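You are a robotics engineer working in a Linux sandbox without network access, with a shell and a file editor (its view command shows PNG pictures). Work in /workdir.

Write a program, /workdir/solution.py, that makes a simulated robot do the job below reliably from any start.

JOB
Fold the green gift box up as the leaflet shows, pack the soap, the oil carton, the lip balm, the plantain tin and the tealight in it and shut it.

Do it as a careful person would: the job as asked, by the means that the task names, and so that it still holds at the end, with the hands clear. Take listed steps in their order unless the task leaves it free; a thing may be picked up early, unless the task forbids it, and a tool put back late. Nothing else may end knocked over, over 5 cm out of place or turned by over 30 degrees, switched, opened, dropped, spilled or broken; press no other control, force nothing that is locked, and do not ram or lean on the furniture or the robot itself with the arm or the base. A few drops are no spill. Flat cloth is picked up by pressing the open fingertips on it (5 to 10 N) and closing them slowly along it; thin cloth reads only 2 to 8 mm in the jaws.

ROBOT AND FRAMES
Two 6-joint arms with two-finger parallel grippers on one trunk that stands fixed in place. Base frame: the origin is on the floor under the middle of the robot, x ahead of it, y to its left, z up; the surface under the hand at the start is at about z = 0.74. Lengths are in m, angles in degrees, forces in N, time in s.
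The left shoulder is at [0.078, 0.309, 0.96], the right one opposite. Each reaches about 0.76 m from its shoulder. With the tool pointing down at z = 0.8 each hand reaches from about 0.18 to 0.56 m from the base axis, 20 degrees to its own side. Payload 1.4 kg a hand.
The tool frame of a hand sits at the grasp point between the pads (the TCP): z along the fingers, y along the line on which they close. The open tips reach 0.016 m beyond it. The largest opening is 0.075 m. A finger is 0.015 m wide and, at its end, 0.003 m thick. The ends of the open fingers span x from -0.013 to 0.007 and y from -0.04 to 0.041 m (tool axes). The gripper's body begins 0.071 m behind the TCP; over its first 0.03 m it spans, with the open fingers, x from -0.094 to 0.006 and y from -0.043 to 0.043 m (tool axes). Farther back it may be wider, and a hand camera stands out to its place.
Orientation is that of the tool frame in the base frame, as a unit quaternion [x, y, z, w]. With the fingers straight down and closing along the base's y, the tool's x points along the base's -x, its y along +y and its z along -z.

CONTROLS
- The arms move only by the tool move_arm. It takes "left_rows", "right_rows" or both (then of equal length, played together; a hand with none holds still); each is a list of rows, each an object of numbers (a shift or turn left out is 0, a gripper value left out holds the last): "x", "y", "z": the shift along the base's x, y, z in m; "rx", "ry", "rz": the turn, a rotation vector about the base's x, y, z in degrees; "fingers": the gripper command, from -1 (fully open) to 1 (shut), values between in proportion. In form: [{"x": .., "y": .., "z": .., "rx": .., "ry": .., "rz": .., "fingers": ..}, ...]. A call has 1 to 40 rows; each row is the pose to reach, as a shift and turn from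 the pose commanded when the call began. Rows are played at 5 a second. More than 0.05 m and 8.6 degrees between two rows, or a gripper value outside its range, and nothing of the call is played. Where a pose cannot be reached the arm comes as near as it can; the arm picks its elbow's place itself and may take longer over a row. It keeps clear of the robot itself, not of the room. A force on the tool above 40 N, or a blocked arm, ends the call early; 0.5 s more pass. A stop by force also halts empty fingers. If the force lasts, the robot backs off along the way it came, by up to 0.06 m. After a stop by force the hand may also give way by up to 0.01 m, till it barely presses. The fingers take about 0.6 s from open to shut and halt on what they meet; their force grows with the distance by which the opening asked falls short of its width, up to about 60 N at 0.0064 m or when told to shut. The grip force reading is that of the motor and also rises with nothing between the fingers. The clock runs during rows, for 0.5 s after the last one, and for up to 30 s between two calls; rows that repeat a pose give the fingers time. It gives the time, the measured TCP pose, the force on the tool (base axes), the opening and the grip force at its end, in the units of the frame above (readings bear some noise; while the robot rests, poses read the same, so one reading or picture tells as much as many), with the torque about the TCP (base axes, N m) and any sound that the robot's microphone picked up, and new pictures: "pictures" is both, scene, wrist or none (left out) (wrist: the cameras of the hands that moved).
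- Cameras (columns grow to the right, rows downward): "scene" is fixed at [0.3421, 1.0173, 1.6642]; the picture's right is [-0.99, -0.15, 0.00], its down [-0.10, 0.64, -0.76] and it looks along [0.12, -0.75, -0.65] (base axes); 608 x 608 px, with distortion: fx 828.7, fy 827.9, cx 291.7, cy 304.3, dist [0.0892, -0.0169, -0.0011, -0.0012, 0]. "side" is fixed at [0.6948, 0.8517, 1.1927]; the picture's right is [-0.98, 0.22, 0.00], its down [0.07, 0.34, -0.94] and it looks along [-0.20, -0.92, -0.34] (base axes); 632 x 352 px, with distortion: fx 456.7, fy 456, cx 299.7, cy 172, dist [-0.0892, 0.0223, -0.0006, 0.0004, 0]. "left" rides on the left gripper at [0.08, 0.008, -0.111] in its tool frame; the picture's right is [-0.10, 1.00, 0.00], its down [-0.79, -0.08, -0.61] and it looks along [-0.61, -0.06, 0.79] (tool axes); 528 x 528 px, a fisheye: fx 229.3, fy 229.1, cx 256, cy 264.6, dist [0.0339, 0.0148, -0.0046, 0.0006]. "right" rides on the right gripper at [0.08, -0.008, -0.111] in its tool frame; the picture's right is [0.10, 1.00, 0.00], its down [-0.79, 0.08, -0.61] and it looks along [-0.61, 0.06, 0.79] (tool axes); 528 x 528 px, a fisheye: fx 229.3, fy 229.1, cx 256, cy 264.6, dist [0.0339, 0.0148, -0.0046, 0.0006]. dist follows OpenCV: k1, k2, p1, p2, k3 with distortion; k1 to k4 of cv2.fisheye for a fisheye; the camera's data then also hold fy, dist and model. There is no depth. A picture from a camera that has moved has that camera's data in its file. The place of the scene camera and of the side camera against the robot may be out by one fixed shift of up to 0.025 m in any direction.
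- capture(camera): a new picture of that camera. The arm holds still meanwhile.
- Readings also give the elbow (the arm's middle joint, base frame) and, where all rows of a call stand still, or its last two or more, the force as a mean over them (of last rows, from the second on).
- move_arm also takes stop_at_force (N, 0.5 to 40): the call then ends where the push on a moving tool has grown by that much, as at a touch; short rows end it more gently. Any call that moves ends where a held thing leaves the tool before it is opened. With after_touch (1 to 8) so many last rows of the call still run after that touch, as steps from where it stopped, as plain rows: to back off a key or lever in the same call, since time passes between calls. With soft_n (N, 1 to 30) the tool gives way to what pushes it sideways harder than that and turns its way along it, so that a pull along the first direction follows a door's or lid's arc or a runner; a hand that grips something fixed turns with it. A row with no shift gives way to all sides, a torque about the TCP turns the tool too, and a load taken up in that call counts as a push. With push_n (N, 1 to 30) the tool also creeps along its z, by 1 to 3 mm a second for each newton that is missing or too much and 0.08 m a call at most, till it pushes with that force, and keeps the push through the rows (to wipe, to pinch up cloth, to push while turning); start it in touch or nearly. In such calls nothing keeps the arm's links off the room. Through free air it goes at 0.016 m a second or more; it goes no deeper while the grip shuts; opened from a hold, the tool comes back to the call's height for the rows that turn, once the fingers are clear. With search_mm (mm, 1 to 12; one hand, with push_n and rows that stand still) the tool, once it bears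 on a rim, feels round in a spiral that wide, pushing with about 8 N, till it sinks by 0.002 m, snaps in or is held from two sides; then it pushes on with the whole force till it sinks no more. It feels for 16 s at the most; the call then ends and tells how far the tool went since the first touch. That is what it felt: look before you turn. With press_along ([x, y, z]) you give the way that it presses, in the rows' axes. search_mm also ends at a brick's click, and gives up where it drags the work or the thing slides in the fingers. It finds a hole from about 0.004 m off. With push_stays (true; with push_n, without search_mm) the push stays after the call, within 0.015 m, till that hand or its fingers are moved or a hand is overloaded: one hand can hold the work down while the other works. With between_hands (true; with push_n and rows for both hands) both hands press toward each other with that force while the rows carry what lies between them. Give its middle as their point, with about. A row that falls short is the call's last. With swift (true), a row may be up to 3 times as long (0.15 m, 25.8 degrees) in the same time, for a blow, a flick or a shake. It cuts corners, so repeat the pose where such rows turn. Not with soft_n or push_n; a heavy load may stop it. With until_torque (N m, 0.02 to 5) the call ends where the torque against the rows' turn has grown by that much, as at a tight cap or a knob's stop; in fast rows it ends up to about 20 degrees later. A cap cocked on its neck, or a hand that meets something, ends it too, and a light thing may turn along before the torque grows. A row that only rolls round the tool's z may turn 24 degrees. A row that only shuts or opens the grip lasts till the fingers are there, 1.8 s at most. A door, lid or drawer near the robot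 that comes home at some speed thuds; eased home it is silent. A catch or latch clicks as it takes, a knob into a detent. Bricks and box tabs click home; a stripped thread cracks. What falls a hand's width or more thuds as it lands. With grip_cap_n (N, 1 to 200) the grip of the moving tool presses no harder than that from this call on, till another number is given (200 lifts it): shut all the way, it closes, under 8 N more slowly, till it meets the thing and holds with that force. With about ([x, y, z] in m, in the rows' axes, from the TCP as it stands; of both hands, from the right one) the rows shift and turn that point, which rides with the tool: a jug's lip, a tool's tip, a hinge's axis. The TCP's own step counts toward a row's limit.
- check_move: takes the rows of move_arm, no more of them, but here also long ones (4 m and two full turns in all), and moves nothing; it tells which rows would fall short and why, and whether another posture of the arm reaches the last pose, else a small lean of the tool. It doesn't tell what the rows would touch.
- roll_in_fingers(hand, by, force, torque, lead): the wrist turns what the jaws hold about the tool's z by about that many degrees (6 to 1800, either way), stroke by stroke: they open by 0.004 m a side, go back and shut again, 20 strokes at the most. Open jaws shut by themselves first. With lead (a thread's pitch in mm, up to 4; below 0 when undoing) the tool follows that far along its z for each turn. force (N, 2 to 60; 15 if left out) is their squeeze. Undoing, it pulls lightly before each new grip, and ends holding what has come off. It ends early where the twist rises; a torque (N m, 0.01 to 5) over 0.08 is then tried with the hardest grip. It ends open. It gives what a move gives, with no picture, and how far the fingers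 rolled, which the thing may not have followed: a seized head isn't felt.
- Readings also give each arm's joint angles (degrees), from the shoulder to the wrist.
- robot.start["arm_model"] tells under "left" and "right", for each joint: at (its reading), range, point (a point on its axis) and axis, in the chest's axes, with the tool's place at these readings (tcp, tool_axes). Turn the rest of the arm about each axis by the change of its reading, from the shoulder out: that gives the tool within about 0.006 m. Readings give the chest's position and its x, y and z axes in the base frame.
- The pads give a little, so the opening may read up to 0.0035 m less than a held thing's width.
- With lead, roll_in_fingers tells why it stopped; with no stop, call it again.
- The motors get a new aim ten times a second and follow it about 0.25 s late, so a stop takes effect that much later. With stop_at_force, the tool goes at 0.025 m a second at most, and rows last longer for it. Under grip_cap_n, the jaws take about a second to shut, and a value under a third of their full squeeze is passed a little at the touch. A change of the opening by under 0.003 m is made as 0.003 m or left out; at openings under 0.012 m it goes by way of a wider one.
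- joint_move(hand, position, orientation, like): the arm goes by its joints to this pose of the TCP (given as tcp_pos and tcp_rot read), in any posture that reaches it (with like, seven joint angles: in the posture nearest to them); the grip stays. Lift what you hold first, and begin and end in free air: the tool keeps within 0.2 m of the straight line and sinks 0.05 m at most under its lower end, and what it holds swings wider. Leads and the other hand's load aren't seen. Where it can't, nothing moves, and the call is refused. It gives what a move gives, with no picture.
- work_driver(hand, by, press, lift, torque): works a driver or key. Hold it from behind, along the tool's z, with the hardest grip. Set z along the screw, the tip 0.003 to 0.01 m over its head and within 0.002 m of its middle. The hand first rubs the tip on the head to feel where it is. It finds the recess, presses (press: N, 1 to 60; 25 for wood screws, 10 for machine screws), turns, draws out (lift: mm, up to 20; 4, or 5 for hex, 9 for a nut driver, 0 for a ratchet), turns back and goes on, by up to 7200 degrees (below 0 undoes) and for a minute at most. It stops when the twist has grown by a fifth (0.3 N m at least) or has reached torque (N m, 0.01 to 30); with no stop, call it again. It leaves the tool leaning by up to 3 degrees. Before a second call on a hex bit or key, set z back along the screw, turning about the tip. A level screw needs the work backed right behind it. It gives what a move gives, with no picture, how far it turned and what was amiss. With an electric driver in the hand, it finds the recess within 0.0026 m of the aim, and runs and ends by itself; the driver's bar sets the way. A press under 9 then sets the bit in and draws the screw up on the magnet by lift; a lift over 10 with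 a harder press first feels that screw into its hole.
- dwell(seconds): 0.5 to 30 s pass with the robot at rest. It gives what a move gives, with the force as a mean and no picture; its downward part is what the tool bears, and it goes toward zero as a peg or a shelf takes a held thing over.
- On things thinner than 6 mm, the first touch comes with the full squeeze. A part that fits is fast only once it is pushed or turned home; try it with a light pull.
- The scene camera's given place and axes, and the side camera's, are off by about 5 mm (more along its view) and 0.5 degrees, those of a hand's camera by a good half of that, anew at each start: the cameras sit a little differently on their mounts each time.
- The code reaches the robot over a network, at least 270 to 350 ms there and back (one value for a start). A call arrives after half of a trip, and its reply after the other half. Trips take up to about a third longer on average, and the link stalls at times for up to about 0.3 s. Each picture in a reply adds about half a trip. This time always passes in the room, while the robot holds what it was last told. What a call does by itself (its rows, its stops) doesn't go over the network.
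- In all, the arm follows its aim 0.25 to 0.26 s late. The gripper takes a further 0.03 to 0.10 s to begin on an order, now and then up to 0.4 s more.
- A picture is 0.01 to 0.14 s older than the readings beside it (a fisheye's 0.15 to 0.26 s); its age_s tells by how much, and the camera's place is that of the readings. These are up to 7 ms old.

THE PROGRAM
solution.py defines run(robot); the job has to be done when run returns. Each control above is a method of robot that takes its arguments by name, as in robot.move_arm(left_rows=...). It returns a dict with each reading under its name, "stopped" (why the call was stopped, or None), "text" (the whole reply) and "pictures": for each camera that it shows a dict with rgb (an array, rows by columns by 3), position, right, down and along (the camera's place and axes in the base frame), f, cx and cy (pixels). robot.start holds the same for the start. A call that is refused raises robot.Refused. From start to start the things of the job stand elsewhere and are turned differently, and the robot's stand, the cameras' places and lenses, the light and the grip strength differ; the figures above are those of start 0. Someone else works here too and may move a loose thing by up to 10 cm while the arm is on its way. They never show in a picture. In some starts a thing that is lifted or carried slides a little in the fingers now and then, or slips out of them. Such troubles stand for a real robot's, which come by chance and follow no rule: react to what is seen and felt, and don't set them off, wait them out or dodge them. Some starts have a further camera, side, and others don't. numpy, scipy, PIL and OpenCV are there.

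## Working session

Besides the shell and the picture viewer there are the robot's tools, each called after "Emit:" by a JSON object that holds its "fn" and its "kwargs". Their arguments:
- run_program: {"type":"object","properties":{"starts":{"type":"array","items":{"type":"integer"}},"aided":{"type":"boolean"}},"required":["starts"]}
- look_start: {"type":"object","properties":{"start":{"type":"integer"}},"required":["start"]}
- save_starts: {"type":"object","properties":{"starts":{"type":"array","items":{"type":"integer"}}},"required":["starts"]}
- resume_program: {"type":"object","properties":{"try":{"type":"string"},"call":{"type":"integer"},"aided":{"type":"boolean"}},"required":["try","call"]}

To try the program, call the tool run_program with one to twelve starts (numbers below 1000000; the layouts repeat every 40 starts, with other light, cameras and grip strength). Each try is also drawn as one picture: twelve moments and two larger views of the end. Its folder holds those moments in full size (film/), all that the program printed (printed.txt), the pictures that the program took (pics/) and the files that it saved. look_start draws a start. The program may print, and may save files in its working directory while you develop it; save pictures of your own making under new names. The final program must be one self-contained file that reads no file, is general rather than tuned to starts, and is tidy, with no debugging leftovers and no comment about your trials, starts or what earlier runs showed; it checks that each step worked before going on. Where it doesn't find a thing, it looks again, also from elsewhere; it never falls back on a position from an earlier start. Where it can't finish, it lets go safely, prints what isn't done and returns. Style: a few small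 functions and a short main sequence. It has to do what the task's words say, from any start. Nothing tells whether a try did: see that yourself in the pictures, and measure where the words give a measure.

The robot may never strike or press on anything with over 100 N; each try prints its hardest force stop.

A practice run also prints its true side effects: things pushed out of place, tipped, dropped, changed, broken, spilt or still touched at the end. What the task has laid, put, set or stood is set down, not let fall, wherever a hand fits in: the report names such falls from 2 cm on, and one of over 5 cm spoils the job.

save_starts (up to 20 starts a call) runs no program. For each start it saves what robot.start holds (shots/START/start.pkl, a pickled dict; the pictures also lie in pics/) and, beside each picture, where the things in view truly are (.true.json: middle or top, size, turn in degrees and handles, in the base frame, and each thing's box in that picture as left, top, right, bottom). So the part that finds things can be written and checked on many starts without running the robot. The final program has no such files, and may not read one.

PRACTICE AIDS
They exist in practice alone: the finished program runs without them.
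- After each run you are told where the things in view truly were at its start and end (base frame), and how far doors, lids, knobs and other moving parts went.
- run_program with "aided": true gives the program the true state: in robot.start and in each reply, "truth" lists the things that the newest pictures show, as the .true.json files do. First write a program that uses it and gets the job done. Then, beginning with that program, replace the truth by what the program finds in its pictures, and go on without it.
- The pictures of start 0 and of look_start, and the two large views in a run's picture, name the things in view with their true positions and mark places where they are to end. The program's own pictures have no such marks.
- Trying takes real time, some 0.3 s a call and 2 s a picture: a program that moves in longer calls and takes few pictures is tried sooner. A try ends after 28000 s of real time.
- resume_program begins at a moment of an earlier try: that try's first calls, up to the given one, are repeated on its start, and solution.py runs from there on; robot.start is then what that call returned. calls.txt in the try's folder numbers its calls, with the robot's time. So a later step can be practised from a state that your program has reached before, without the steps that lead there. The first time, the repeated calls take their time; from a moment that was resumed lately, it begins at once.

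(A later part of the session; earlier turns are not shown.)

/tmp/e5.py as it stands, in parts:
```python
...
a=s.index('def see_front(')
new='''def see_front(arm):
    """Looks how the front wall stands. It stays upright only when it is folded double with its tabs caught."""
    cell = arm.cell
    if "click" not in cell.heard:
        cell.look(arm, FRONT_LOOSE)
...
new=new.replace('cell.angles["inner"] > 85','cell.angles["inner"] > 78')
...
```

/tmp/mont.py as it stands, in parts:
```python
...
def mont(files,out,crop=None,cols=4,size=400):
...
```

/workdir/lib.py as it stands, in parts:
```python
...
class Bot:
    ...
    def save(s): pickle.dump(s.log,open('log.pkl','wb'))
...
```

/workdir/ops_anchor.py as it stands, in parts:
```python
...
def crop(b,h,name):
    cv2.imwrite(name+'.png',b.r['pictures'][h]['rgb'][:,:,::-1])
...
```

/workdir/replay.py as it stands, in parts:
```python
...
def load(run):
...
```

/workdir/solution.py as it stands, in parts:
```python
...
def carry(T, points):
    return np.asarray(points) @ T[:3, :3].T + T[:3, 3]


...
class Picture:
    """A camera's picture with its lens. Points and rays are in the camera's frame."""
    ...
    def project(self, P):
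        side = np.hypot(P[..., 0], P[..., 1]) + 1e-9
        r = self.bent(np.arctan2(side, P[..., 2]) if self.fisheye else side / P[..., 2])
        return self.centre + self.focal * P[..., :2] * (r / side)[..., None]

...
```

Emit:
{"fn": "run_program", "kwargs": {"starts": [400,403,408,409,412,414,415,422,426,433]}}

```text
start 400: the program ran to its end; ended at 1722 s after 795 calls; force stops 1, the hardest at 40 N; side effects: none; picture: runs/107_start400/film.png
truly, at the start (base frame, m): green gift box middle [0.472, -0.079, 0.741], turned 162.0 degrees; soap middle [0.446, 0.315, 0.75], turned 31.0 degrees; green gift box inside top [0.471, -0.081, 0.743], turned 162.0 degrees; oil carton middle [0.457, -0.52, 0.751], turned 39.0 degrees; lip balm middle [0.488, -0.429, 0.751], turned 105.0 degrees; plantain tin middle [0.388, 0.185, 0.749], turned -114.0 degrees; tealight middle [0.555, 0.187, 0.748], turned -119.0 degrees; green gift box lid middle [0.416, -0.248, 0.741], turned to -0.0 degrees (shut 90.0, open 0.0); green gift box right lid wing middle [0.305, -0.214, 0.741], turned to 0.0 degrees (shut 90.0, open 0.0); green gift box back wall middle [0.443, -0.166, 0.741], turned to -0.0 degrees (shut 90.0, open 0.0); lavender oil bottle middle [0.23, 0.66, 0.94], turned -140.0 degrees; green gift box right back ear middle [0.324, -0.126, 0.741], turned to 0.0 degrees (shut 90.0, open 0.0); green gift box lid flap middle [0.39, -0.325, 0.741], turned to 0.0 degrees (shut 90.0, open 0.0); green gift box left lid wing middle [0.524, -0.287, 0.741], turned to 0.0 degrees (shut 90.0, open 0.0); green gift box right side middle [0.352, -0.039, 0.741], turned to 0.0 degrees (shut 90.0, open 0.0); green gift box left back ear middle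 [0.563, -0.205, 0.741], turned to 0.0 degrees (shut 90.0, open 0.0)
truly, at the end (base frame, m): green gift box middle [0.401, 0.008, 0.741], turned 180.0 degrees; soap middle [0.442, 0.027, 0.753], turned 91.0 degrees; green gift box inside top [0.401, 0.007, 0.743], turned 180.0 degrees; oil carton middle [0.441, -0.026, 0.754], turned 89.0 degrees; lip balm middle [0.355, -0.023, 0.754], turned 89.0 degrees; plantain tin middle [0.387, 0.025, 0.752], turned -116.0 degrees; tealight middle [0.338, 0.027, 0.751], turned -124.0 degrees; desk fan middle [0.491, 0.725, 1.099], turned -176.0 degrees; green gift box right front ear middle [0.329, 0.072, 0.766], turned to 89.6 degrees (shut 90.0, open 0.0); green gift box wall top middle [0.401, 0.072, 0.79], turned to 93.6 degrees (shut 90.0, open 0.0); green gift box front wall middle [0.401, 0.075, 0.766], turned to 89.4 degrees (shut 90.0, open 0.0); green gift box right back ear middle [0.327, -0.055, 0.766], turned to 89.4 degrees (shut 90.0, open 0.0); green gift box inner wall middle [0.401, 0.068, 0.766], turned to 85.5 degrees (shut 90.0, open 0.0); green gift box lid flap middle [0.401, 0.063, 0.764], turned to 84.3 degrees (shut 90.0, open 0.0)
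truly, parts that move: green gift box lid turns from 90 (shut) to 0 (open) degrees: -0 at the start, -0.4 to 95.4 on the way, 95.3 at the end; green gift box right lid wing turns from 90 (shut) to 0 (open) degrees: 0 at the start, 0 to 158.5 on the way, 93.8 at the end; green gift box back wall turns from 90 (shut) to 0 (open) degrees: -0 at the start, -0.4 to 90.5 on the way, 87.6 at the end; green gift box right back ear turns from 90 (shut) to 0 (open) degrees: 0 at the start, -10.3 to 149.8 on the way, 89.4 at the end; green gift box lid flap turns from 90 (shut) to 0 (open) degrees: 0 at the start, 0 to 123.5 on the way, 84.3 at the end; green gift box left lid wing turns from 90 (shut) to 0 (open) degrees: 0 at the start, 0 to 151.1 on the way, 88.5 at the end; green gift box right side turns from 90 (shut) to 0 (open) degrees: 0 at the start, 0 to 139.5 on the way, 89.8 at the end; green gift box left back ear turns from 90 (shut) to 0 (open) degrees: 0 at the start, -20.8 to 149.3 on the way, 89.4 at the end
The box is folded, packed and shut.

start 403: the program ran to its end; ended at 1745 s after 803 calls; force stops 0; side effects: none; picture: runs/107_start403/film.png
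truly, at the start (base frame, m): green gift box middle [0.477, 0.001, 0.741], turned 172.0 degrees; soap middle [0.408, 0.374, 0.75], turned 77.0 degrees; green gift box inside top [0.477, -0.001, 0.743], turned 172.0 degrees; oil carton middle [0.396, -0.38, 0.751], turned -65.0 degrees; lip balm middle [0.394, -0.317, 0.751], turned -94.0 degrees; plantain tin middle [0.339, 0.295, 0.749], turned -113.0 degrees; tealight middle [0.486, 0.3, 0.748], turned -102.0 degrees; green gift box right back ear middle [0.34, -0.071, 0.741], turned to 0.0 degrees (shut 90.0, open 0.0); green gift box right lid wing middle [0.338, -0.161, 0.741], turned to 0.0 degrees (shut 90.0, open 0.0); green gift box right side middle [0.353, 0.019, 0.741], turned to 0.0 degrees (shut 90.0, open 0.0); green gift box back wall middle [0.464, -0.089, 0.741], turned to -0.0 degrees (shut 90.0, open 0.0); green gift box lid middle [0.452, -0.174, 0.741], turned to -0.0 degrees (shut 90.0, open 0.0); lid middle [0.18, 0.76, 0.974], turned -140.0 degrees; green gift box lid flap middle [0.44, -0.255, 0.741], turned to 0.0 degrees (shut 90.0, open 0.0); green gift box right front ear middle [0.366, 0.111, 0.741], turned to -0.0 degrees (shut 90.0, open 0.0); desk fan middle [0.44, 0.825, 1.099], turned -176.0 degrees
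truly, at the end (base frame, m): green gift box middle [0.429, 0.004, 0.741], turned -180.0 degrees; soap middle [0.473, 0.023, 0.753], turned 90.0 degrees; green gift box inside top [0.429, 0.002, 0.743], turned -180.0 degrees; oil carton middle [0.471, -0.027, 0.754], turned -90.0 degrees; lip balm middle [0.381, -0.028, 0.754], turned -89.0 degrees; plantain tin middle [0.41, 0.02, 0.752], turned -121.0 degrees; tealight middle [0.364, 0.02, 0.751], turned -99.0 degrees; lid middle [0.18, 0.76, 0.974], turned -140.0 degrees; desk fan middle [0.44, 0.825, 1.099], turned -176.0 degrees; green gift box right front ear middle [0.356, 0.066, 0.766], turned to 89.6 degrees (shut 90.0, open 0.0); green gift box right back ear middle [0.355, -0.06, 0.766], turned to 89.4 degrees (shut 90.0, open 0.0); green gift box wall top middle [0.428, 0.067, 0.791], turned to 90.1 degrees (shut 90.0, open 0.0)
truly, parts that move: green gift box right back ear turns from 90 (shut) to 0 (open) degrees: 0 at the start, -11.2 to 150.1 on the way, 89.4 at the end; green gift box right lid wing turns from 90 (shut) to 0 (open) degrees: 0 at the start, 0 to 156.4 on the way, 93 at the end; green gift box right side turns from 90 (shut) to 0 (open) degrees: 0 at the start, 0 to 139.9 on the way, 89.8 at the end; green gift box back wall turns from 90 (shut) to 0 (open) degrees: -0 at the start, -1.1 to 90.5 on the way, 87.6 at the end; green gift box lid turns from 90 (shut) to 0 (open) degrees: -0 at the start, -0.1 to 95.4 on the way, 95.4 at the end; green gift box lid flap turns from 90 (shut) to 0 (open) degrees: 0 at the start, 0 to 122.2 on the way, 84.2 at the end; green gift box right front ear turns from 90 (shut) to 0 (open) degrees: -0 at the start, -11.2 to 149.4 on the way, 89.6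 at the end; green gift box front wall turns from 90 (shut) to 0 (open) degrees: -0 at the start, -0.3 to 91.6 on the way, 89.4 at the end
The box is folded, packed and shut.

start 408: the program ran to its end; ended at 1958 s after 879 calls; force stops 1, the hardest at 40 N; side effects: none; picture: runs/107_start408/film.png
truly, at the start (base frame, m): green gift box middle [0.491, 0.003, 0.741], turned 169.0 degrees; soap middle [0.472, 0.403, 0.75], turned -81.0 degrees; green gift box inside top [0.491, 0.001, 0.743], turned 169.0 degrees; oil carton middle [0.446, -0.393, 0.751], turned 108.0 degrees; lip balm middle [0.477, -0.327, 0.751], turned -93.0 degrees; plantain tin middle [0.432, 0.312, 0.749], turned 2.0 degrees; tealight middle [0.555, 0.327, 0.748], turned -105.0 degrees; lavender oil bottle middle [0.23, 0.76, 0.94], turned -140.0 degrees; lid middle [0.23, 0.76, 0.974], turned -140.0 degrees; desk fan middle [0.491, 0.825, 1.099], turned -176.0 degrees; green gift box lid flap middle [0.44, -0.251, 0.741], turned to 0.0 degrees (shut 90.0, open 0.0); green gift box right lid wing middle [0.342, -0.151, 0.741], turned to 0.0 degrees (shut 90.0, open 0.0); desk fan speed dial middle [0.486, 0.895, 0.947], turned to 0.0 degrees (shut 0.0, open 120.0); green gift box lid middle [0.456, -0.171, 0.741], turned to -0.0 degrees (shut 90.0, open 0.0)
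truly, at the end (base frame, m): green gift box middle [0.429, 0.01, 0.741], turned 180.0 degrees; soap middle [0.478, 0.03, 0.753], turned -91.0 degrees; green gift box inside top [0.429, 0.009, 0.743], turned 180.0 degrees; oil carton middle [0.471, -0.023, 0.754], turned 90.0 degrees; lip balm middle [0.381, -0.022, 0.754], turned -90.0 degrees; plantain tin middle [0.411, 0.029, 0.752], turned -6.0 degrees; tealight middle [0.362, 0.028, 0.751], turned -60.0 degrees; lid middle [0.23, 0.76, 0.974], turned -140.0 degrees; green gift box right front ear middle [0.357, 0.074, 0.766], turned to 89.6 degrees (shut 90.0, open 0.0); desk fan middle [0.491, 0.825, 1.099], turned -176.0 degrees; green gift box wall top middle [0.429, 0.074, 0.791], turned to 90.0 degrees (shut 90.0, open 0.0); green gift box front wall middle [0.429, 0.077, 0.766], turned to 89.4 degrees (shut 90.0, open 0.0); green gift box right back ear middle [0.355, -0.053, 0.766], turned to 89.4 degrees (shut 90.0, open 0.0)
truly, parts that move: green gift box lid flap turns from 90 (shut) to 0 (open) degrees: 0 at the start, 0 to 117.6 on the way, 84.2 at the end; green gift box right lid wing turns from 90 (shut) to 0 (open) degrees: 0 at the start, 0 to 150.7 on the way, 89.3 at the end; desk fan speed dial turns from 0 (shut) to 120 (open) degrees: 0 at the start, 0 to 0 on the way, 0 at the end; green gift box lid turns from 90 (shut) to 0 (open) degrees: -0 at the start, -0.2 to 95.4 on the way, 95.4 at the end; green gift box right front ear turns from 90 (shut) to 0 (open) degrees: -0 at the start, -9.2 to 149.5 on the way, 89.6 at the end; green gift box inner wall turns from 90 (shut) to 0 (open) degrees: -0 at the start, -1.4 to 104 on the way, 89.2 at the end; green gift box left lid wing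 turns from 90 (shut) to 0 (open) degrees: 0 at the start, 0 to 150.6 on the way, 89.6 at the end; green gift box wall top turns from 90 (shut) to 0 (open) degrees: -0 at the start, -0.5 to 123.8 on the way, 90 at the end
The box is folded, packed and shut.

start 409: the program ran to its end; ended at 2163 s after 988 calls; force stops 0; side effects: none; picture: runs/107_start409/film.png
truly, at the start (base frame, m): green gift box middle [0.495, 0.099, 0.741], turned 179.0 degrees; soap middle [0.488, 0.404, 0.75], turned -78.0 degrees; green gift box inside top [0.495, 0.097, 0.743], turned 179.0 degrees; oil carton middle [0.49, -0.421, 0.751], turned -178.0 degrees; lip balm middle [0.514, -0.318, 0.751], turned -112.0 degrees; plantain tin middle [0.484, 0.324, 0.749], turned 115.0 degrees; tealight middle [0.589, 0.324, 0.748], turned -91.0 degrees; green gift box right lid wing middle [0.376, -0.079, 0.741], turned to 0.0 degrees (shut 90.0, open 0.0); green gift box right back ear middle [0.367, 0.011, 0.741], turned to 0.0 degrees (shut 90.0, open 0.0); lid middle [0.28, 0.76, 0.974], turned -140.0 degrees; lavender oil bottle middle [0.28, 0.76, 0.94], turned -140.0 degrees; green gift box lid flap middle [0.49, -0.16, 0.741], turned to 0.0 degrees (shut 90.0, open 0.0); green gift box lid middle [0.492, -0.078, 0.741], turned to -0.0 degrees (shut 90.0, open 0.0); green gift box back wall middle [0.493, 0.008, 0.741], turned to -0.0 degrees (shut 90.0, open 0.0); green gift box right side middle [0.369, 0.102, 0.741], turned to 0.0 degrees (shut 90.0, open 0.0); lid middle [0.28, 0.83, 0.974], turned 180.0 degrees
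truly, at the end (base frame, m): green gift box middle [0.463, 0.01, 0.742], turned -180.0 degrees; soap middle [0.509, 0.026, 0.754], turned -90.0 degrees; green gift box inside top [0.463, 0.008, 0.743], turned -180.0 degrees; oil carton middle [0.505, -0.024, 0.754], turned -90.0 degrees; lip balm middle [0.418, -0.024, 0.754], turned -90.0 degrees; plantain tin middle [0.449, 0.028, 0.753], turned 114.0 degrees; tealight middle [0.393, 0.028, 0.752], turned -83.0 degrees; green gift box right front ear middle [0.39, 0.074, 0.766], turned to 89.6 degrees (shut 90.0, open 0.0)
truly, parts that move: green gift box right lid wing turns from 90 (shut) to 0 (open) degrees: 0 at the start, 0 to 152 on the way, 89.5 at the end; green gift box right back ear turns from 90 (shut) to 0 (open) degrees: 0 at the start, -12 to 150.4 on the way, 89.3 at the end; green gift box lid flap turns from 90 (shut) to 0 (open) degrees: 0 at the start, 0 to 124 on the way, 90.2 at the end; green gift box lid turns from 90 (shut) to 0 (open) degrees: -0 at the start, -0.2 to 76.6 on the way, 76.4 at the end; green gift box back wall turns from 90 (shut) to 0 (open) degrees: -0 at the start, -1.1 to 90.5 on the way, 85.5 at the end; green gift box right side turns from 90 (shut) to 0 (open) degrees: 0 at the start, 0 to 140.3 on the way, 89.7 at the end; green gift box right front ear turns from 90 (shut) to 0 (open) degrees: -0 at the start, -12 to 149.9 on the way, 89.6 at the end; green gift box inner wall turns from 90 (shut) to 0 (open) degrees: -0 at the start, -1.9 to 104.3 on the way, 84.1 at the end
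Stopped because the lid is not quite down. Not done: shutting.

start 412: the program ran to its end; ended at 2448 s after 1142 calls; force stops 6, the hardest at 40 N; side effects: none; picture: runs/107_start412/film.png
truly, at the start (base frame, m): green gift box middle [0.411, -0.019, 0.741], turned -175.0 degrees; soap middle [0.411, 0.362, 0.75], turned -136.0 degrees; green gift box inside top [0.411, -0.02, 0.743], turned -175.0 degrees; oil carton middle [0.389, -0.405, 0.751], turned 132.0 degrees; lip balm middle [0.407, -0.324, 0.751], turned -74.0 degrees; plantain tin middle [0.387, 0.243, 0.749], turned 162.0 degrees; tealight middle [0.517, 0.263, 0.748], turned -98.0 degrees; green gift box right back ear middle [0.294, -0.12, 0.741], turned to 0.0 degrees (shut 90.0, open 0.0); green gift box right side middle [0.286, -0.03, 0.741], turned to 0.0 degrees (shut 90.0, open 0.0); green gift box back wall middle [0.419, -0.11, 0.741], turned to -0.0 degrees (shut 90.0, open 0.0); green gift box right lid wing middle [0.313, -0.208, 0.741], turned to 0.0 degrees (shut 90.0, open 0.0); green gift box lid middle [0.427, -0.195, 0.741], turned to -0.0 degrees (shut 90.0, open 0.0); green gift box right front ear middle [0.277, 0.062, 0.741], turned to -0.0 degrees (shut 90.0, open 0.0); green gift box inner wall middle [0.398, 0.127, 0.741], turned to -0.0 degrees (shut 90.0, open 0.0); green gift box wall top middle [0.401, 0.1, 0.741], turned to -0.0 degrees (shut 90.0, open 0.0); green gift box front wall middle [0.403, 0.072, 0.741], turned to -0.0 degrees (shut 90.0, open 0.0)
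truly, at the end (base frame, m): green gift box middle [0.402, 0.009, 0.741], turned -180.0 degrees; soap middle [0.446, 0.027, 0.753], turned -90.0 degrees; green gift box inside top [0.402, 0.007, 0.743], turned -180.0 degrees; oil carton middle [0.441, -0.023, 0.754], turned 90.0 degrees; lip balm middle [0.361, -0.024, 0.754], turned -92.0 degrees; plantain tin middle [0.383, 0.027, 0.752], turned 164.0 degrees; tealight middle [0.339, 0.026, 0.751], turned -97.0 degrees; lavender oil bottle middle [0.18, 0.71, 0.94], turned -140.0 degrees; eucalyptus oil bottle middle [0.18, 0.78, 0.94], turned 180.0 degrees; desk fan middle [0.441, 0.775, 1.099], turned -176.0 degrees; desk fan speed dial middle [0.436, 0.845, 0.947], turned to 0.0 degrees (shut 0.0, open 120.0); green gift box right front ear middle [0.329, 0.072, 0.766], turned to 89.6 degrees (shut 90.0, open 0.0); green gift box wall top middle [0.402, 0.073, 0.79], turned to 93.9 degrees (shut 90.0, open 0.0); green gift box front wall middle [0.402, 0.076, 0.766], turned to 89.4 degrees (shut 90.0, open 0.0); green gift box right back ear middle [0.328, -0.055, 0.766], turned to 89.4 degrees (shut 90.0, open 0.0); green gift box inner wall middle [0.402, 0.069, 0.766], turned to 85.3 degrees (shut 90.0, open 0.0)
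truly, parts that move: green gift box right back ear turns from 90 (shut) to 0 (open) degrees: 0 at the start, -16.7 to 149.8 on the way, 89.4 at the end; green gift box right side turns from 90 (shut) to 0 (open) degrees: 0 at the start, 0 to 142.1 on the way, 89.8 at the end; green gift box back wall turns from 90 (shut) to 0 (open) degrees: -0 at the start, -1.6 to 90.5 on the way, 87.6 at the end; green gift box right lid wing turns from 90 (shut) to 0 (open) degrees: 0 at the start, 0 to 156.2 on the way, 92.5 at the end; green gift box lid turns from 90 (shut) to 0 (open) degrees: -0 at the start, -0.1 to 95.4 on the way, 95.4 at the end; green gift box right front ear turns from 90 (shut) to 0 (open) degrees: -0 at the start, -16.7 to 149.5 on the way, 89.6 at the end; green gift box inner wall turns from 90 (shut) to 0 (open) degrees: -0 at the start, -1.4 to 109 on the way, 85.3 at the end; green gift box wall top turns from 90 (shut) to 0 (open) degrees: -0 at the start, -0.5 to 120.1 on the way, 93.9 at the end
The box is folded, packed and shut.

start 414: the program ran to its end; ended at 2163 s after 972 calls; force stops 1, the hardest at 40 N; side effects: none; picture: runs/107_start414/film.png
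truly, at the start (base frame, m): green gift box middle [0.489, -0.061, 0.741], turned 177.0 degrees; soap middle [0.442, 0.325, 0.75], turned 51.0 degrees; green gift box inside top [0.489, -0.063, 0.743], turned 177.0 degrees; oil carton middle [0.482, -0.462, 0.751], turned -79.0 degrees; lip balm middle [0.491, -0.41, 0.751], turned -90.0 degrees; plantain tin middle [0.412, 0.217, 0.749], turned -28.0 degrees; tealight middle [0.501, 0.171, 0.748], turned 29.0 degrees; green gift box right back ear middle [0.359, -0.146, 0.741], turned to 0.0 degrees (shut 90.0, open 0.0); green gift box right front ear middle [0.367, 0.037, 0.741], turned to -0.0 degrees (shut 90.0, open 0.0); green gift box right lid wing middle [0.365, -0.235, 0.741], turned to 0.0 degrees (shut 90.0, open 0.0); green gift box right side middle [0.363, -0.055, 0.741], turned to 0.0 degrees (shut 90.0, open 0.0); green gift box inner wall middle [0.496, 0.086, 0.741], turned to -0.0 degrees (shut 90.0, open 0.0); green gift box wall top middle [0.494, 0.058, 0.741], turned to -0.0 degrees (shut 90.0, open 0.0); green gift box back wall middle [0.484, -0.152, 0.741], turned to -0.0 degrees (shut 90.0, open 0.0); green gift box front wall middle [0.493, 0.03, 0.741], turned to -0.0 degrees (shut 90.0, open 0.0); green gift box lid middle [0.48, -0.238, 0.741], turned to -0.0 degrees (shut 90.0, open 0.0)
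truly, at the end (base frame, m): green gift box middle [0.461, 0.007, 0.741], turned -179.0 degrees; soap middle [0.505, 0.023, 0.753], turned 91.0 degrees; green gift box inside top [0.461, 0.005, 0.743], turned -179.0 degrees; oil carton middle [0.495, -0.025, 0.754], turned -89.0 degrees; lip balm middle [0.412, -0.024, 0.754], turned -88.0 degrees; plantain tin middle [0.448, 0.025, 0.752], turned -20.0 degrees; tealight middle [0.393, 0.023, 0.751], turned 65.0 degrees; green gift box right front ear middle [0.388, 0.069, 0.766], turned to 89.6 degrees (shut 90.0, open 0.0)
truly, parts that move: green gift box right back ear turns from 90 (shut) to 0 (open) degrees: 0 at the start, -12.9 to 150.2 on the way, 89.4 at the end; green gift box right front ear turns from 90 (shut) to 0 (open) degrees: -0 at the start, -12.9 to 149.4 on the way, 89.6 at the end; green gift box right lid wing turns from 90 (shut) to 0 (open) degrees: 0 at the start, 0 to 156.1 on the way, 92.7 at the end; green gift box right side turns from 90 (shut) to 0 (open) degrees: 0 at the start, 0 to 140.8 on the way, 89.8 at the end; green gift box inner wall turns from 90 (shut) to 0 (open) degrees: -0 at the start, -1.5 to 109 on the way, 87.5 at the end; green gift box wall top turns from 90 (shut) to 0 (open) degrees: -0 at the start, -0.5 to 134 on the way, 91.7 at the end; green gift box back wall turns from 90 (shut) to 0 (open) degrees: -0 at the start, -1 to 90.5 on the way, 87.6 at the end; green gift box front wall turns from 90 (shut) to 0 (open) degrees: -0 at the start, -1.2 to 91.5 on the way, 89.4 at the end
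The box is folded, packed and shut.

start 415: the program ran to its end; ended at 1789 s after 785 calls; force stops 1, the hardest at 40 N; side effects: none; picture: runs/107_start415/film.png
truly, at the start (base frame, m): green gift box middle [0.524, 0.043, 0.741], turned 167.0 degrees; soap middle [0.502, 0.336, 0.75], turned 148.0 degrees; green gift box inside top [0.524, 0.041, 0.743], turned 167.0 degrees; oil carton middle [0.504, -0.427, 0.751], turned -79.0 degrees; lip balm middle [0.555, -0.339, 0.751], turned 77.0 degrees; plantain tin middle [0.45, 0.24, 0.749], turned 6.0 degrees; tealight middle [0.606, 0.264, 0.748], turned 114.0 degrees; lid middle [0.28, 0.71, 0.974], turned -140.0 degrees; lavender oil bottle middle [0.28, 0.71, 0.94], turned -140.0 degrees; eucalyptus oil bottle middle [0.28, 0.78, 0.94], turned 180.0 degrees; green gift box lid flap middle [0.467, -0.209, 0.741], turned to 0.0 degrees (shut 90.0, open 0.0); green gift box right front ear middle [0.422, 0.161, 0.741], turned to -0.0 degrees (shut 90.0, open 0.0); desk fan middle [0.541, 0.775, 1.099], turned -176.0 degrees; green gift box right lid wing middle [0.372, -0.107, 0.741], turned to 0.0 degrees (shut 90.0, open 0.0)
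truly, at the end (base frame, m): green gift box middle [0.466, 0.012, 0.741], turned -180.0 degrees; soap middle [0.518, 0.03, 0.753], turned 89.0 degrees; green gift box inside top [0.466, 0.01, 0.743], turned -180.0 degrees; oil carton middle [0.511, -0.02, 0.754], turned -90.0 degrees; lip balm middle [0.417, -0.02, 0.754], turned 90.0 degrees; plantain tin middle [0.458, 0.029, 0.752], turned 11.0 degrees; tealight middle [0.403, 0.028, 0.751], turned 123.0 degrees; desk fan middle [0.541, 0.775, 1.099], turned -176.0 degrees; green gift box right front ear middle [0.394, 0.075, 0.766], turned to 89.6 degrees (shut 90.0, open 0.0)
truly, parts that move: green gift box lid flap turns from 90 (shut) to 0 (open) degrees: 0 at the start, 0 to 120.8 on the way, 84.5 at the end; green gift box right front ear turns from 90 (shut) to 0 (open) degrees: -0 at the start, -12.1 to 149.9 on the way, 89.6 at the end; green gift box right lid wing turns from 90 (shut) to 0 (open) degrees: 0 at the start, 0 to 159.6 on the way, 94.9 at the end; green gift box inner wall turns from 90 (shut) to 0 (open) degrees: -0 at the start, -1.4 to 110 on the way, 91.9 at the end; green gift box wall top turns from 90 (shut) to 0 (open) degrees: -0 at the start, -0.7 to 116.9 on the way, 87.2 at the end; green gift box lid turns from 90 (shut) to 0 (open) degrees: -0 at the start, -0.2 to 95.5 on the way, 95.2 at the end; green gift box front wall turns from 90 (shut) to 0 (open) degrees: -0 at the start, -0.8 to 91.6 on the way, 89.4 at the end; green gift box right side turns from 90 (shut) to 0 (open) degrees: 0 at the start, 0 to 140.3 on the way, 89.8 at the end
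The box is folded, packed and shut.

start 422: the program ran to its end; ended at 1884 s after 879 calls; force stops 2, the hardest at 40 N; side effects: none; picture: runs/107_start422/film.png
truly, at the start (base frame, m): green gift box middle [0.469, -0.05, 0.741], turned -180.0 degrees; soap middle [0.467, 0.307, 0.75], turned -104.0 degrees; green gift box inside top [0.469, -0.052, 0.743], turned -180.0 degrees; oil carton middle [0.472, -0.504, 0.751], turned -104.0 degrees; lip balm middle [0.469, -0.416, 0.751], turned 160.0 degrees; plantain tin middle [0.44, 0.172, 0.749], turned -157.0 degrees; tealight middle [0.538, 0.192, 0.748], turned 21.0 degrees; lid middle [0.23, 0.66, 0.974], turned -140.0 degrees; lavender oil bottle middle [0.23, 0.66, 0.94], turned -140.0 degrees; green gift box right back ear middle [0.343, -0.142, 0.741], turned to 0.0 degrees (shut 90.0, open 0.0); green gift box right lid wing middle [0.355, -0.231, 0.741], turned to 0.0 degrees (shut 90.0, open 0.0); green gift box right side middle [0.343, -0.051, 0.741], turned to 0.0 degrees (shut 90.0, open 0.0); eucalyptus oil bottle middle [0.23, 0.73, 0.94], turned 180.0 degrees; green gift box back wall middle [0.469, -0.142, 0.741], turned to -0.0 degrees (shut 90.0, open 0.0); green gift box lid middle [0.47, -0.228, 0.741], turned to -0.0 degrees (shut 90.0, open 0.0); green gift box right front ear middle [0.342, 0.041, 0.741], turned to -0.0 degrees (shut 90.0, open 0.0)
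truly, at the end (base frame, m): green gift box middle [0.441, 0.009, 0.741], turned -180.0 degrees; soap middle [0.492, 0.024, 0.753], turned -89.0 degrees; green gift box inside top [0.441, 0.007, 0.743], turned -180.0 degrees; oil carton middle [0.483, -0.023, 0.754], turned -90.0 degrees; lip balm middle [0.4, -0.025, 0.754], turned 90.0 degrees; plantain tin middle [0.427, 0.024, 0.752], turned -147.0 degrees; tealight middle [0.377, 0.026, 0.751], turned -12.0 degrees; green gift box right front ear middle [0.369, 0.072, 0.766], turned to 89.6 degrees (shut 90.0, open 0.0); green gift box wall top middle [0.441, 0.073, 0.79], turned to 94.4 degrees (shut 90.0, open 0.0); green gift box front wall middle [0.441, 0.076, 0.766], turned to 89.4 degrees (shut 90.0, open 0.0)
truly, parts that move: green gift box right back ear turns from 90 (shut) to 0 (open) degrees: 0 at the start, -18.7 to 149.6 on the way, 89.5 at the end; green gift box right lid wing turns from 90 (shut) to 0 (open) degrees: 0 at the start, 0 to 159.8 on the way, 94.5 at the end; green gift box right side turns from 90 (shut) to 0 (open) degrees: 0 at the start, 0 to 142.8 on the way, 90.4 at the end; green gift box back wall turns from 90 (shut) to 0 (open) degrees: -0 at the start, -0.8 to 90.5 on the way, 87.6 at the end; green gift box lid turns from 90 (shut) to 0 (open) degrees: -0 at the start, -0.1 to 95.5 on the way, 95.4 at the end; green gift box right front ear turns from 90 (shut) to 0 (open) degrees: -0 at the start, -18.7 to 149.8 on the way, 89.6 at the end; green gift box lid flap turns from 90 (shut) to 0 (open) degrees: 0 at the start, 0 to 116.6 on the way, 84.1 at the end; desk fan speed dial turns from 0 (shut) to 120 (open) degrees: 0 at the start, 0 to 0 on the way, 0 at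 the end
The box is folded, packed and shut.

start 426: the program ran to its end; ended at 2083 s after 957 calls; force stops 1, the hardest at 40 N; side effects: none; picture: runs/107_start426/film.png
truly, at the start (base frame, m): green gift box middle [0.463, 0.074, 0.741], turned 179.0 degrees; soap middle [0.46, 0.391, 0.75], turned 97.0 degrees; green gift box inside top [0.463, 0.073, 0.743], turned 179.0 degrees; oil carton middle [0.434, -0.421, 0.751], turned 136.0 degrees; lip balm middle [0.464, -0.292, 0.751], turned -57.0 degrees; plantain tin middle [0.424, 0.321, 0.749], turned 174.0 degrees; tealight middle [0.548, 0.331, 0.748], turned -58.0 degrees; green gift box right lid wing middle [0.345, -0.104, 0.741], turned to 0.0 degrees (shut 90.0, open 0.0); green gift box right back ear middle [0.336, -0.015, 0.741], turned to 0.0 degrees (shut 90.0, open 0.0); green gift box lid middle [0.461, -0.103, 0.741], turned to -0.0 degrees (shut 90.0, open 0.0); green gift box lid flap middle [0.459, -0.185, 0.741], turned to 0.0 degrees (shut 90.0, open 0.0); lid middle [0.23, 0.76, 0.974], turned -140.0 degrees; green gift box back wall middle [0.462, -0.017, 0.741], turned to -0.0 degrees (shut 90.0, open 0.0); lavender oil bottle middle [0.23, 0.76, 0.94], turned -140.0 degrees; green gift box right side middle [0.337, 0.076, 0.741], turned to 0.0 degrees (shut 90.0, open 0.0); green gift box left lid wing middle [0.576, -0.107, 0.741], turned to 0.0 degrees (shut 90.0, open 0.0)
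truly, at the end (base frame, m): green gift box middle [0.426, 0.006, 0.741], turned -179.0 degrees; soap middle [0.473, 0.023, 0.753], turned 91.0 degrees; green gift box inside top [0.426, 0.004, 0.743], turned -179.0 degrees; oil carton middle [0.466, -0.027, 0.754], turned 90.0 degrees; lip balm middle [0.379, -0.028, 0.754], turned -89.0 degrees; plantain tin middle [0.408, 0.022, 0.752], turned 179.0 degrees; tealight middle [0.363, 0.022, 0.751], turned -24.0 degrees; green gift box right front ear middle [0.353, 0.069, 0.766], turned to 89.6 degrees (shut 90.0, open 0.0); desk fan middle [0.491, 0.825, 1.099], turned -176.0 degrees; green gift box wall top middle [0.426, 0.07, 0.79], turned to 92.0 degrees (shut 90.0, open 0.0); green gift box front wall middle [0.426, 0.073, 0.766], turned to 89.4 degrees (shut 90.0, open 0.0); green gift box right back ear middle [0.353, -0.058, 0.766], turned to 89.4 degrees (shut 90.0, open 0.0)
truly, parts that move: green gift box right lid wing turns from 90 (shut) to 0 (open) degrees: 0 at the start, 0 to 143 on the way, 87.9 at the end; green gift box right back ear turns from 90 (shut) to 0 (open) degrees: 0 at the start, -8.8 to 150.3 on the way, 89.4 at the end; green gift box lid turns from 90 (shut) to 0 (open) degrees: -0 at the start, -0.3 to 95.4 on the way, 95.4 at the end; green gift box lid flap turns from 90 (shut) to 0 (open) degrees: 0 at the start, 0 to 118.3 on the way, 84.2 at the end; green gift box back wall turns from 90 (shut) to 0 (open) degrees: -0 at the start, -0.8 to 90.5 on the way, 87.6 at the end; green gift box right side turns from 90 (shut) to 0 (open) degrees: 0 at the start, 0 to 138.8 on the way, 89.8 at the end; green gift box left lid wing turns from 90 (shut) to 0 (open) degrees: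 0 at the start, 0 to 156.3 on the way, 93.1 at the end; green gift box right front ear turns from 90 (shut) to 0 (open) degrees: -0 at the start, -8.8 to 149.9 on the way, 89.6 at the end
The box is folded, packed and shut.

start 433: the program ran to its end; ended at 1723 s after 790 calls; force stops 1, the hardest at 40 N; side effects: none; picture: runs/107_start433/film.png
truly, at the start (base frame, m): green gift box middle [0.431, 0.047, 0.741], turned -179.0 degrees; soap middle [0.394, 0.406, 0.75], turned -33.0 degrees; green gift box inside top [0.431, 0.046, 0.743], turned -179.0 degrees; oil carton middle [0.39, -0.39, 0.751], turned -140.0 degrees; lip balm middle [0.453, -0.294, 0.751], turned -16.0 degrees; plantain tin middle [0.416, 0.277, 0.749], turned -81.0 degrees; tealight middle [0.496, 0.328, 0.748], turned -69.0 degrees; green gift box right back ear middle [0.307, -0.045, 0.741], turned to 0.0 degrees (shut 90.0, open 0.0); green gift box inner wall middle [0.429, 0.194, 0.741], turned to -0.0 degrees (shut 90.0, open 0.0); green gift box right lid wing middle [0.318, -0.134, 0.741], turned to 0.0 degrees (shut 90.0, open 0.0); green gift box wall top middle [0.43, 0.166, 0.741], turned to -0.0 degrees (shut 90.0, open 0.0); green gift box front wall middle [0.43, 0.139, 0.741], turned to -0.0 degrees (shut 90.0, open 0.0); green gift box right front ear middle [0.304, 0.138, 0.741], turned to -0.0 degrees (shut 90.0, open 0.0); green gift box back wall middle [0.433, -0.044, 0.741], turned to -0.0 degrees (shut 90.0, open 0.0); green gift box right side middle [0.305, 0.046, 0.741], turned to 0.0 degrees (shut 90.0, open 0.0); green gift box lid middle [0.434, -0.13, 0.741], turned to -0.0 degrees (shut 90.0, open 0.0)
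truly, at the end (base frame, m): green gift box middle [0.404, 0.008, 0.741], turned 180.0 degrees; soap middle [0.451, 0.028, 0.753], turned -89.0 degrees; green gift box inside top [0.404, 0.006, 0.743], turned 180.0 degrees; oil carton middle [0.453, -0.02, 0.754], turned -91.0 degrees; lip balm middle [0.363, -0.023, 0.754], turned -90.0 degrees; plantain tin middle [0.395, 0.026, 0.752], turned -92.0 degrees; tealight middle [0.339, 0.027, 0.751], turned -63.0 degrees; lid middle [0.18, 0.76, 0.974], turned -140.0 degrees; lavender oil bottle middle [0.18, 0.76, 0.94], turned -140.0 degrees; desk fan middle [0.441, 0.825, 1.099], turned -176.0 degrees; green gift box right front ear middle [0.332, 0.071, 0.766], turned to 89.6 degrees (shut 90.0, open 0.0); green gift box wall top middle [0.404, 0.071, 0.79], turned to 93.9 degrees (shut 90.0, open 0.0); green gift box right back ear middle [0.33, -0.055, 0.766], turned to 89.5 degrees (shut 90.0, open 0.0); green gift box front wall middle [0.404, 0.075, 0.766], turned to 89.4 degrees (shut 90.0, open 0.0); green gift box inner wall middle [0.404, 0.068, 0.766], turned to 85.2 degrees (shut 90.0, open 0.0); green gift box back wall middle [0.404, -0.06, 0.766], turned to 87.6 degrees (shut 90.0, open 0.0)
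truly, parts that move: green gift box right back ear turns from 90 (shut) to 0 (open) degrees: 0 at the start, -17.5 to 150 on the way, 89.5 at the end; green gift box inner wall turns from 90 (shut) to 0 (open) degrees: -0 at the start, -1.4 to 108.5 on the way, 85.2 at the end; green gift box right lid wing turns from 90 (shut) to 0 (open) degrees: 0 at the start, 0 to 150.4 on the way, 89.3 at the end; green gift box wall top turns from 90 (shut) to 0 (open) degrees: -0 at the start, -0.4 to 122.9 on the way, 93.9 at the end; green gift box front wall turns from 90 (shut) to 0 (open) degrees: -0 at the start, -1.1 to 91.4 on the way, 89.4 at the end; green gift box right front ear turns from 90 (shut) to 0 (open) degrees: -0 at the start, -17.5 to 149.6 on the way, 89.6 at the end; green gift box back wall turns from 90 (shut) to 0 (open) degrees: -0 at the start, -0.6 to 90.5 on the way, 87.6 at the end; green gift box right side turns from 90 (shut) to 0 (open) degrees: 0 at the start, 0 to 142.3 on the way, 90.3 at the end
The box is folded, packed and shut.
```

```bash
cd /workdir; cmp solution.py runs/107_start400/solution.py && echo same; python3 - <<'E'
import glob
from PIL import Image, ImageDraw
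import sys,json,cv2,numpy as np; sys.path.insert(0,'/workdir'); import main as M
ends={400:(401,8),403:(429,4),408:(429,10),409:(463,10),412:(402,9),414:(461,7),415:(466,12),422:(441,9),426:(426,6),433:(404,8)}
W=Image.new('RGB',(5*360,2*360))
for i,(s,xy) in enumerate(ends.items()):
    f=sorted(glob.glob(f'runs/107_start{s}/pics/*_scene.png'),key=lambda x:int(x.split('/')[-1].split('_')[0]))[-1]
    p=M.Picture({**json.load(open(f[:-3]+'json')),'rgb':cv2.imread(f)})
    c=p.project(M.carry(np.linalg.inv(p.pose),[*xy,770]))
    g=sorted(glob.glob(f'runs/107_start{s}/film/*.png'))[-1]; im=Image.open(g).convert('RGB'); k=im.size[0]/608
    im=im.crop([int(k*v) for v in (c[0]-110,c[1]-110,c[0]+110,c[1]+110)]).resize((360,360),Image.LANCZOS); ImageDraw.Draw(im).text((3,3),str(s),fill=(255,255,0)); W.paste(im,(i%5*360,i//5*360))
W.save('/tmp/a.png')
sys.path.insert(0,'/tmp'); from mont import mont
f=sorted(glob.glob('runs/107_start409/pics/*.png'),key=lambda x:int(x.split('/')[-1].split('_')[0]))[-16:]
mont(f,'/tmp/b.png',None,cols=4,size=400)
E
grep -n -i -E "trial|start [0-9]|debug|open\(|pickle|truth|earlier" solution.py; head -20 solution.py
```

```text
same
"""Folds the green gift box, packs five things in it and shuts it.

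Lengths are in mm, angles in degrees, forces in N. The box's frame has its origin under the middle
of its floor, u along the front wall and v toward it. A panel's angle is 0 where it lies flat.
"""
import math
import re
from collections import namedtuple
from contextlib import suppress
from functools import lru_cache, partial
from itertools import product

import cv2
import numpy as np
from scipy.ndimage import map_coordinates
from scipy.spatial.transform import Rotation

TABLE = 740.0
```

View /tmp/a.png

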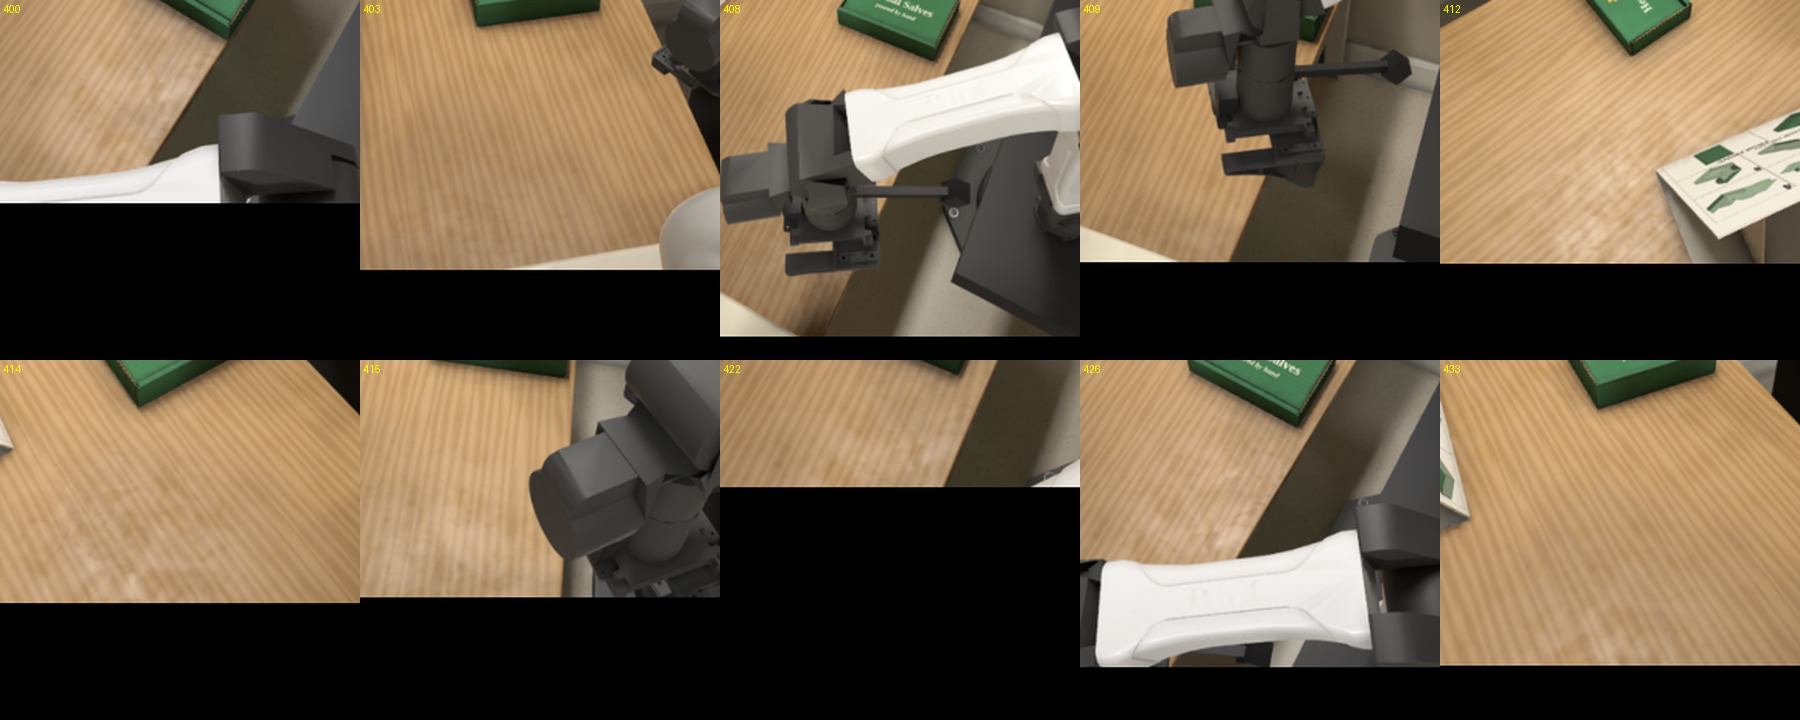

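View /tmp/b.png

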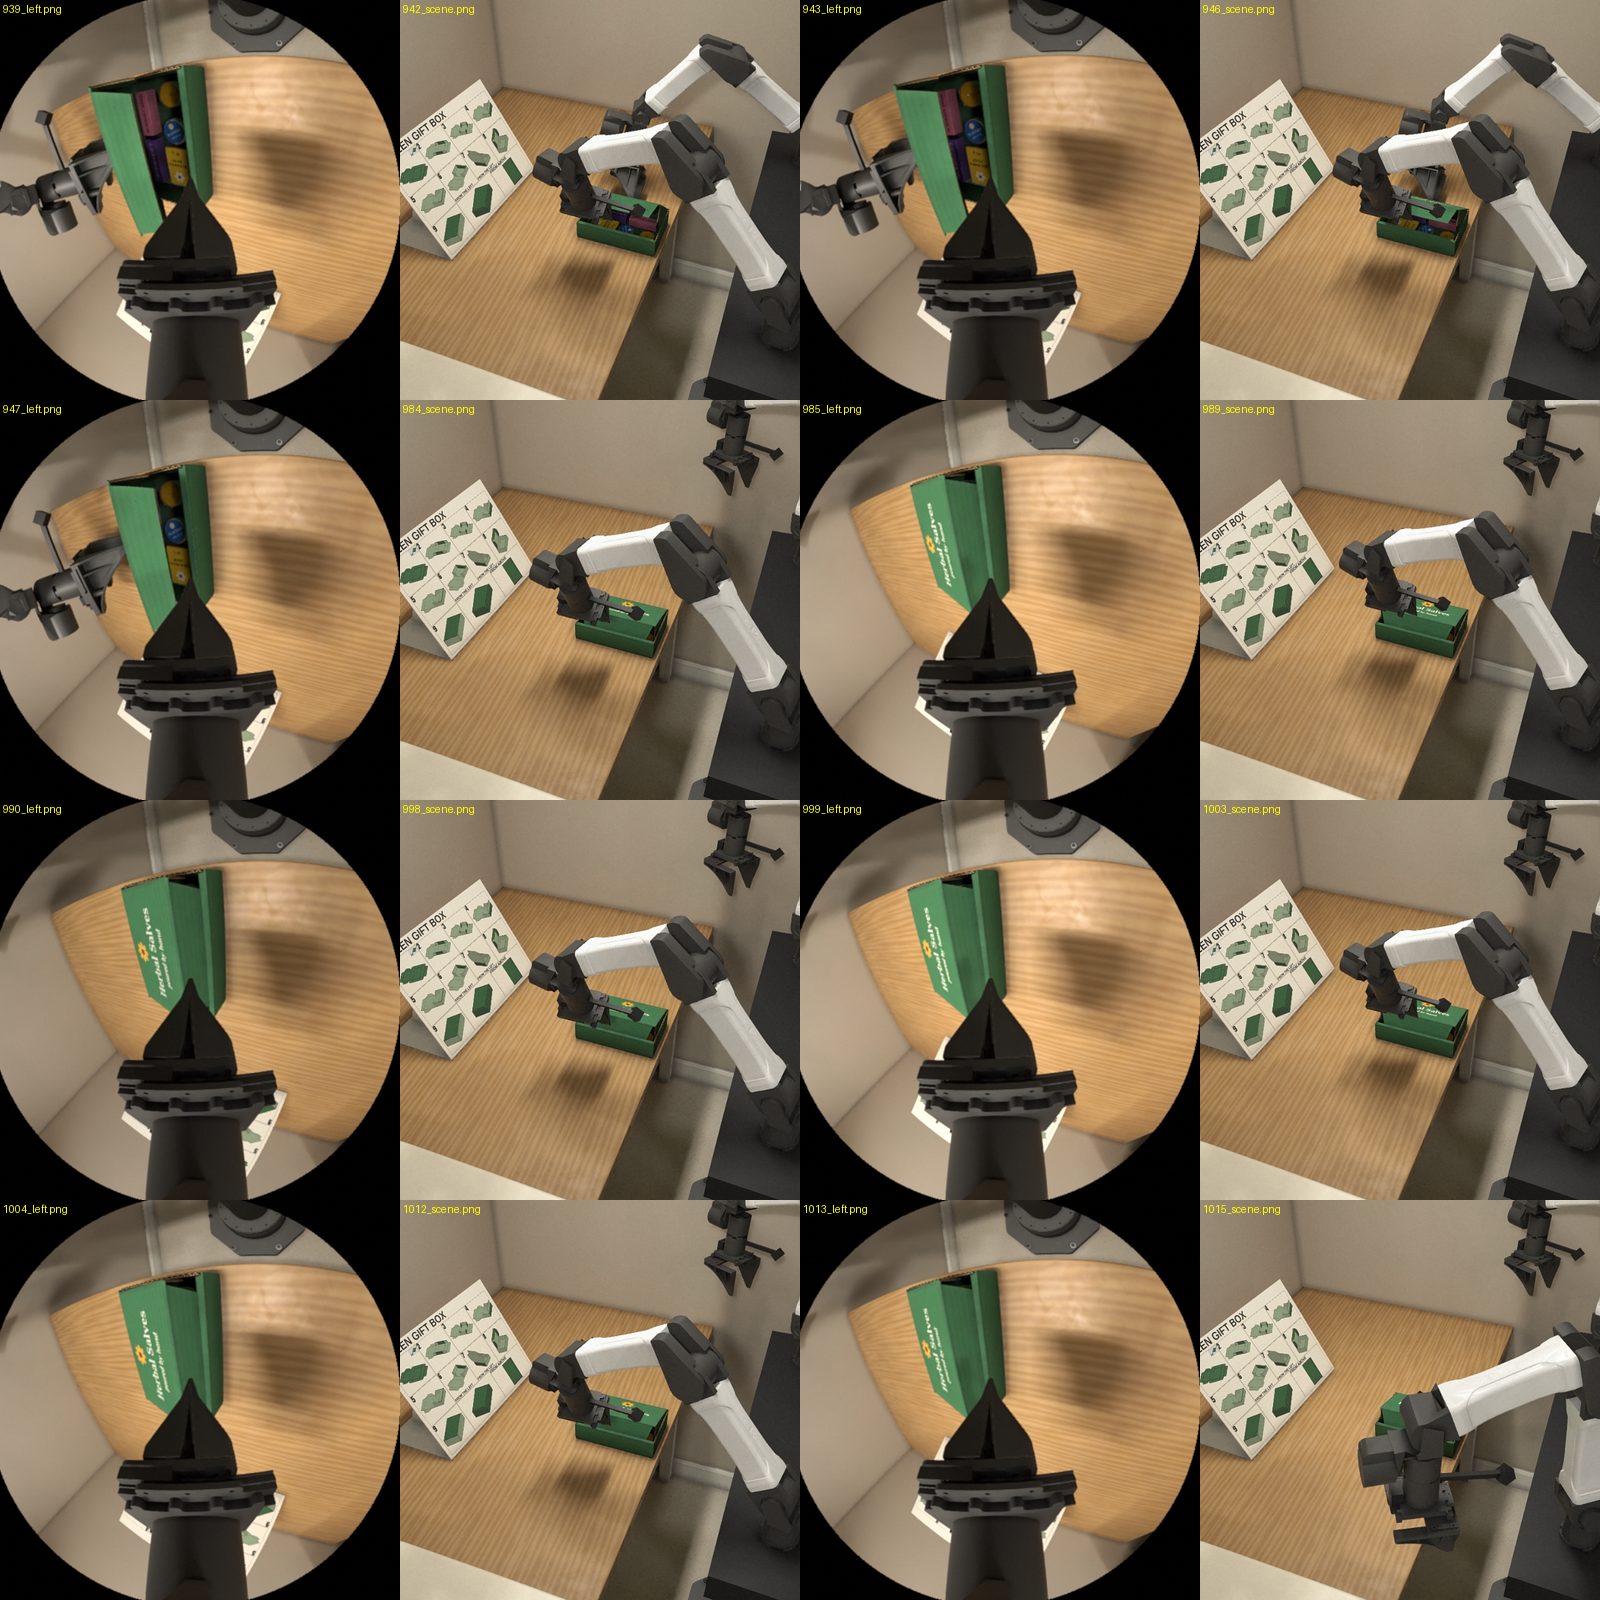

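```bash
cd /workdir; python3 - <<'E'
import glob
from PIL import Image, ImageDraw
import sys,json,cv2,numpy as np; sys.path.insert(0,'/workdir'); import main as M
ends={400:(401,8),403:(429,4),408:(429,10),409:(463,10),412:(402,9),414:(461,7),415:(466,12),422:(441,9),426:(426,6),433:(404,8)}
W=Image.new('RGB',(5*360,2*360))
for i,(s,xy) in enumerate(ends.items()):
    f=sorted(glob.glob(f'runs/107_start{s}/pics/*_scene.png'),key=lambda x:int(x.split('/')[-1].split('_')[0]))[-1]
    p=M.Picture({**json.load(open(f[:-3]+'json')),'rgb':cv2.imread(f)})
    c=p.project(M.carry(np.linalg.inv(p.pose),[*xy,770]))
    im=Image.open(f).convert('RGB').crop([int(v) for v in (c[0]-110,c[1]-110,c[0]+110,c[1]+110)]).resize((360,360),Image.LANCZOS); ImageDraw.Draw(im).text((3,3),str(s),fill=(255,255,0)); W.paste(im,(i%5*360,i//5*360))
W.save('/tmp/a.png')
E
```

```text
(no output)
```

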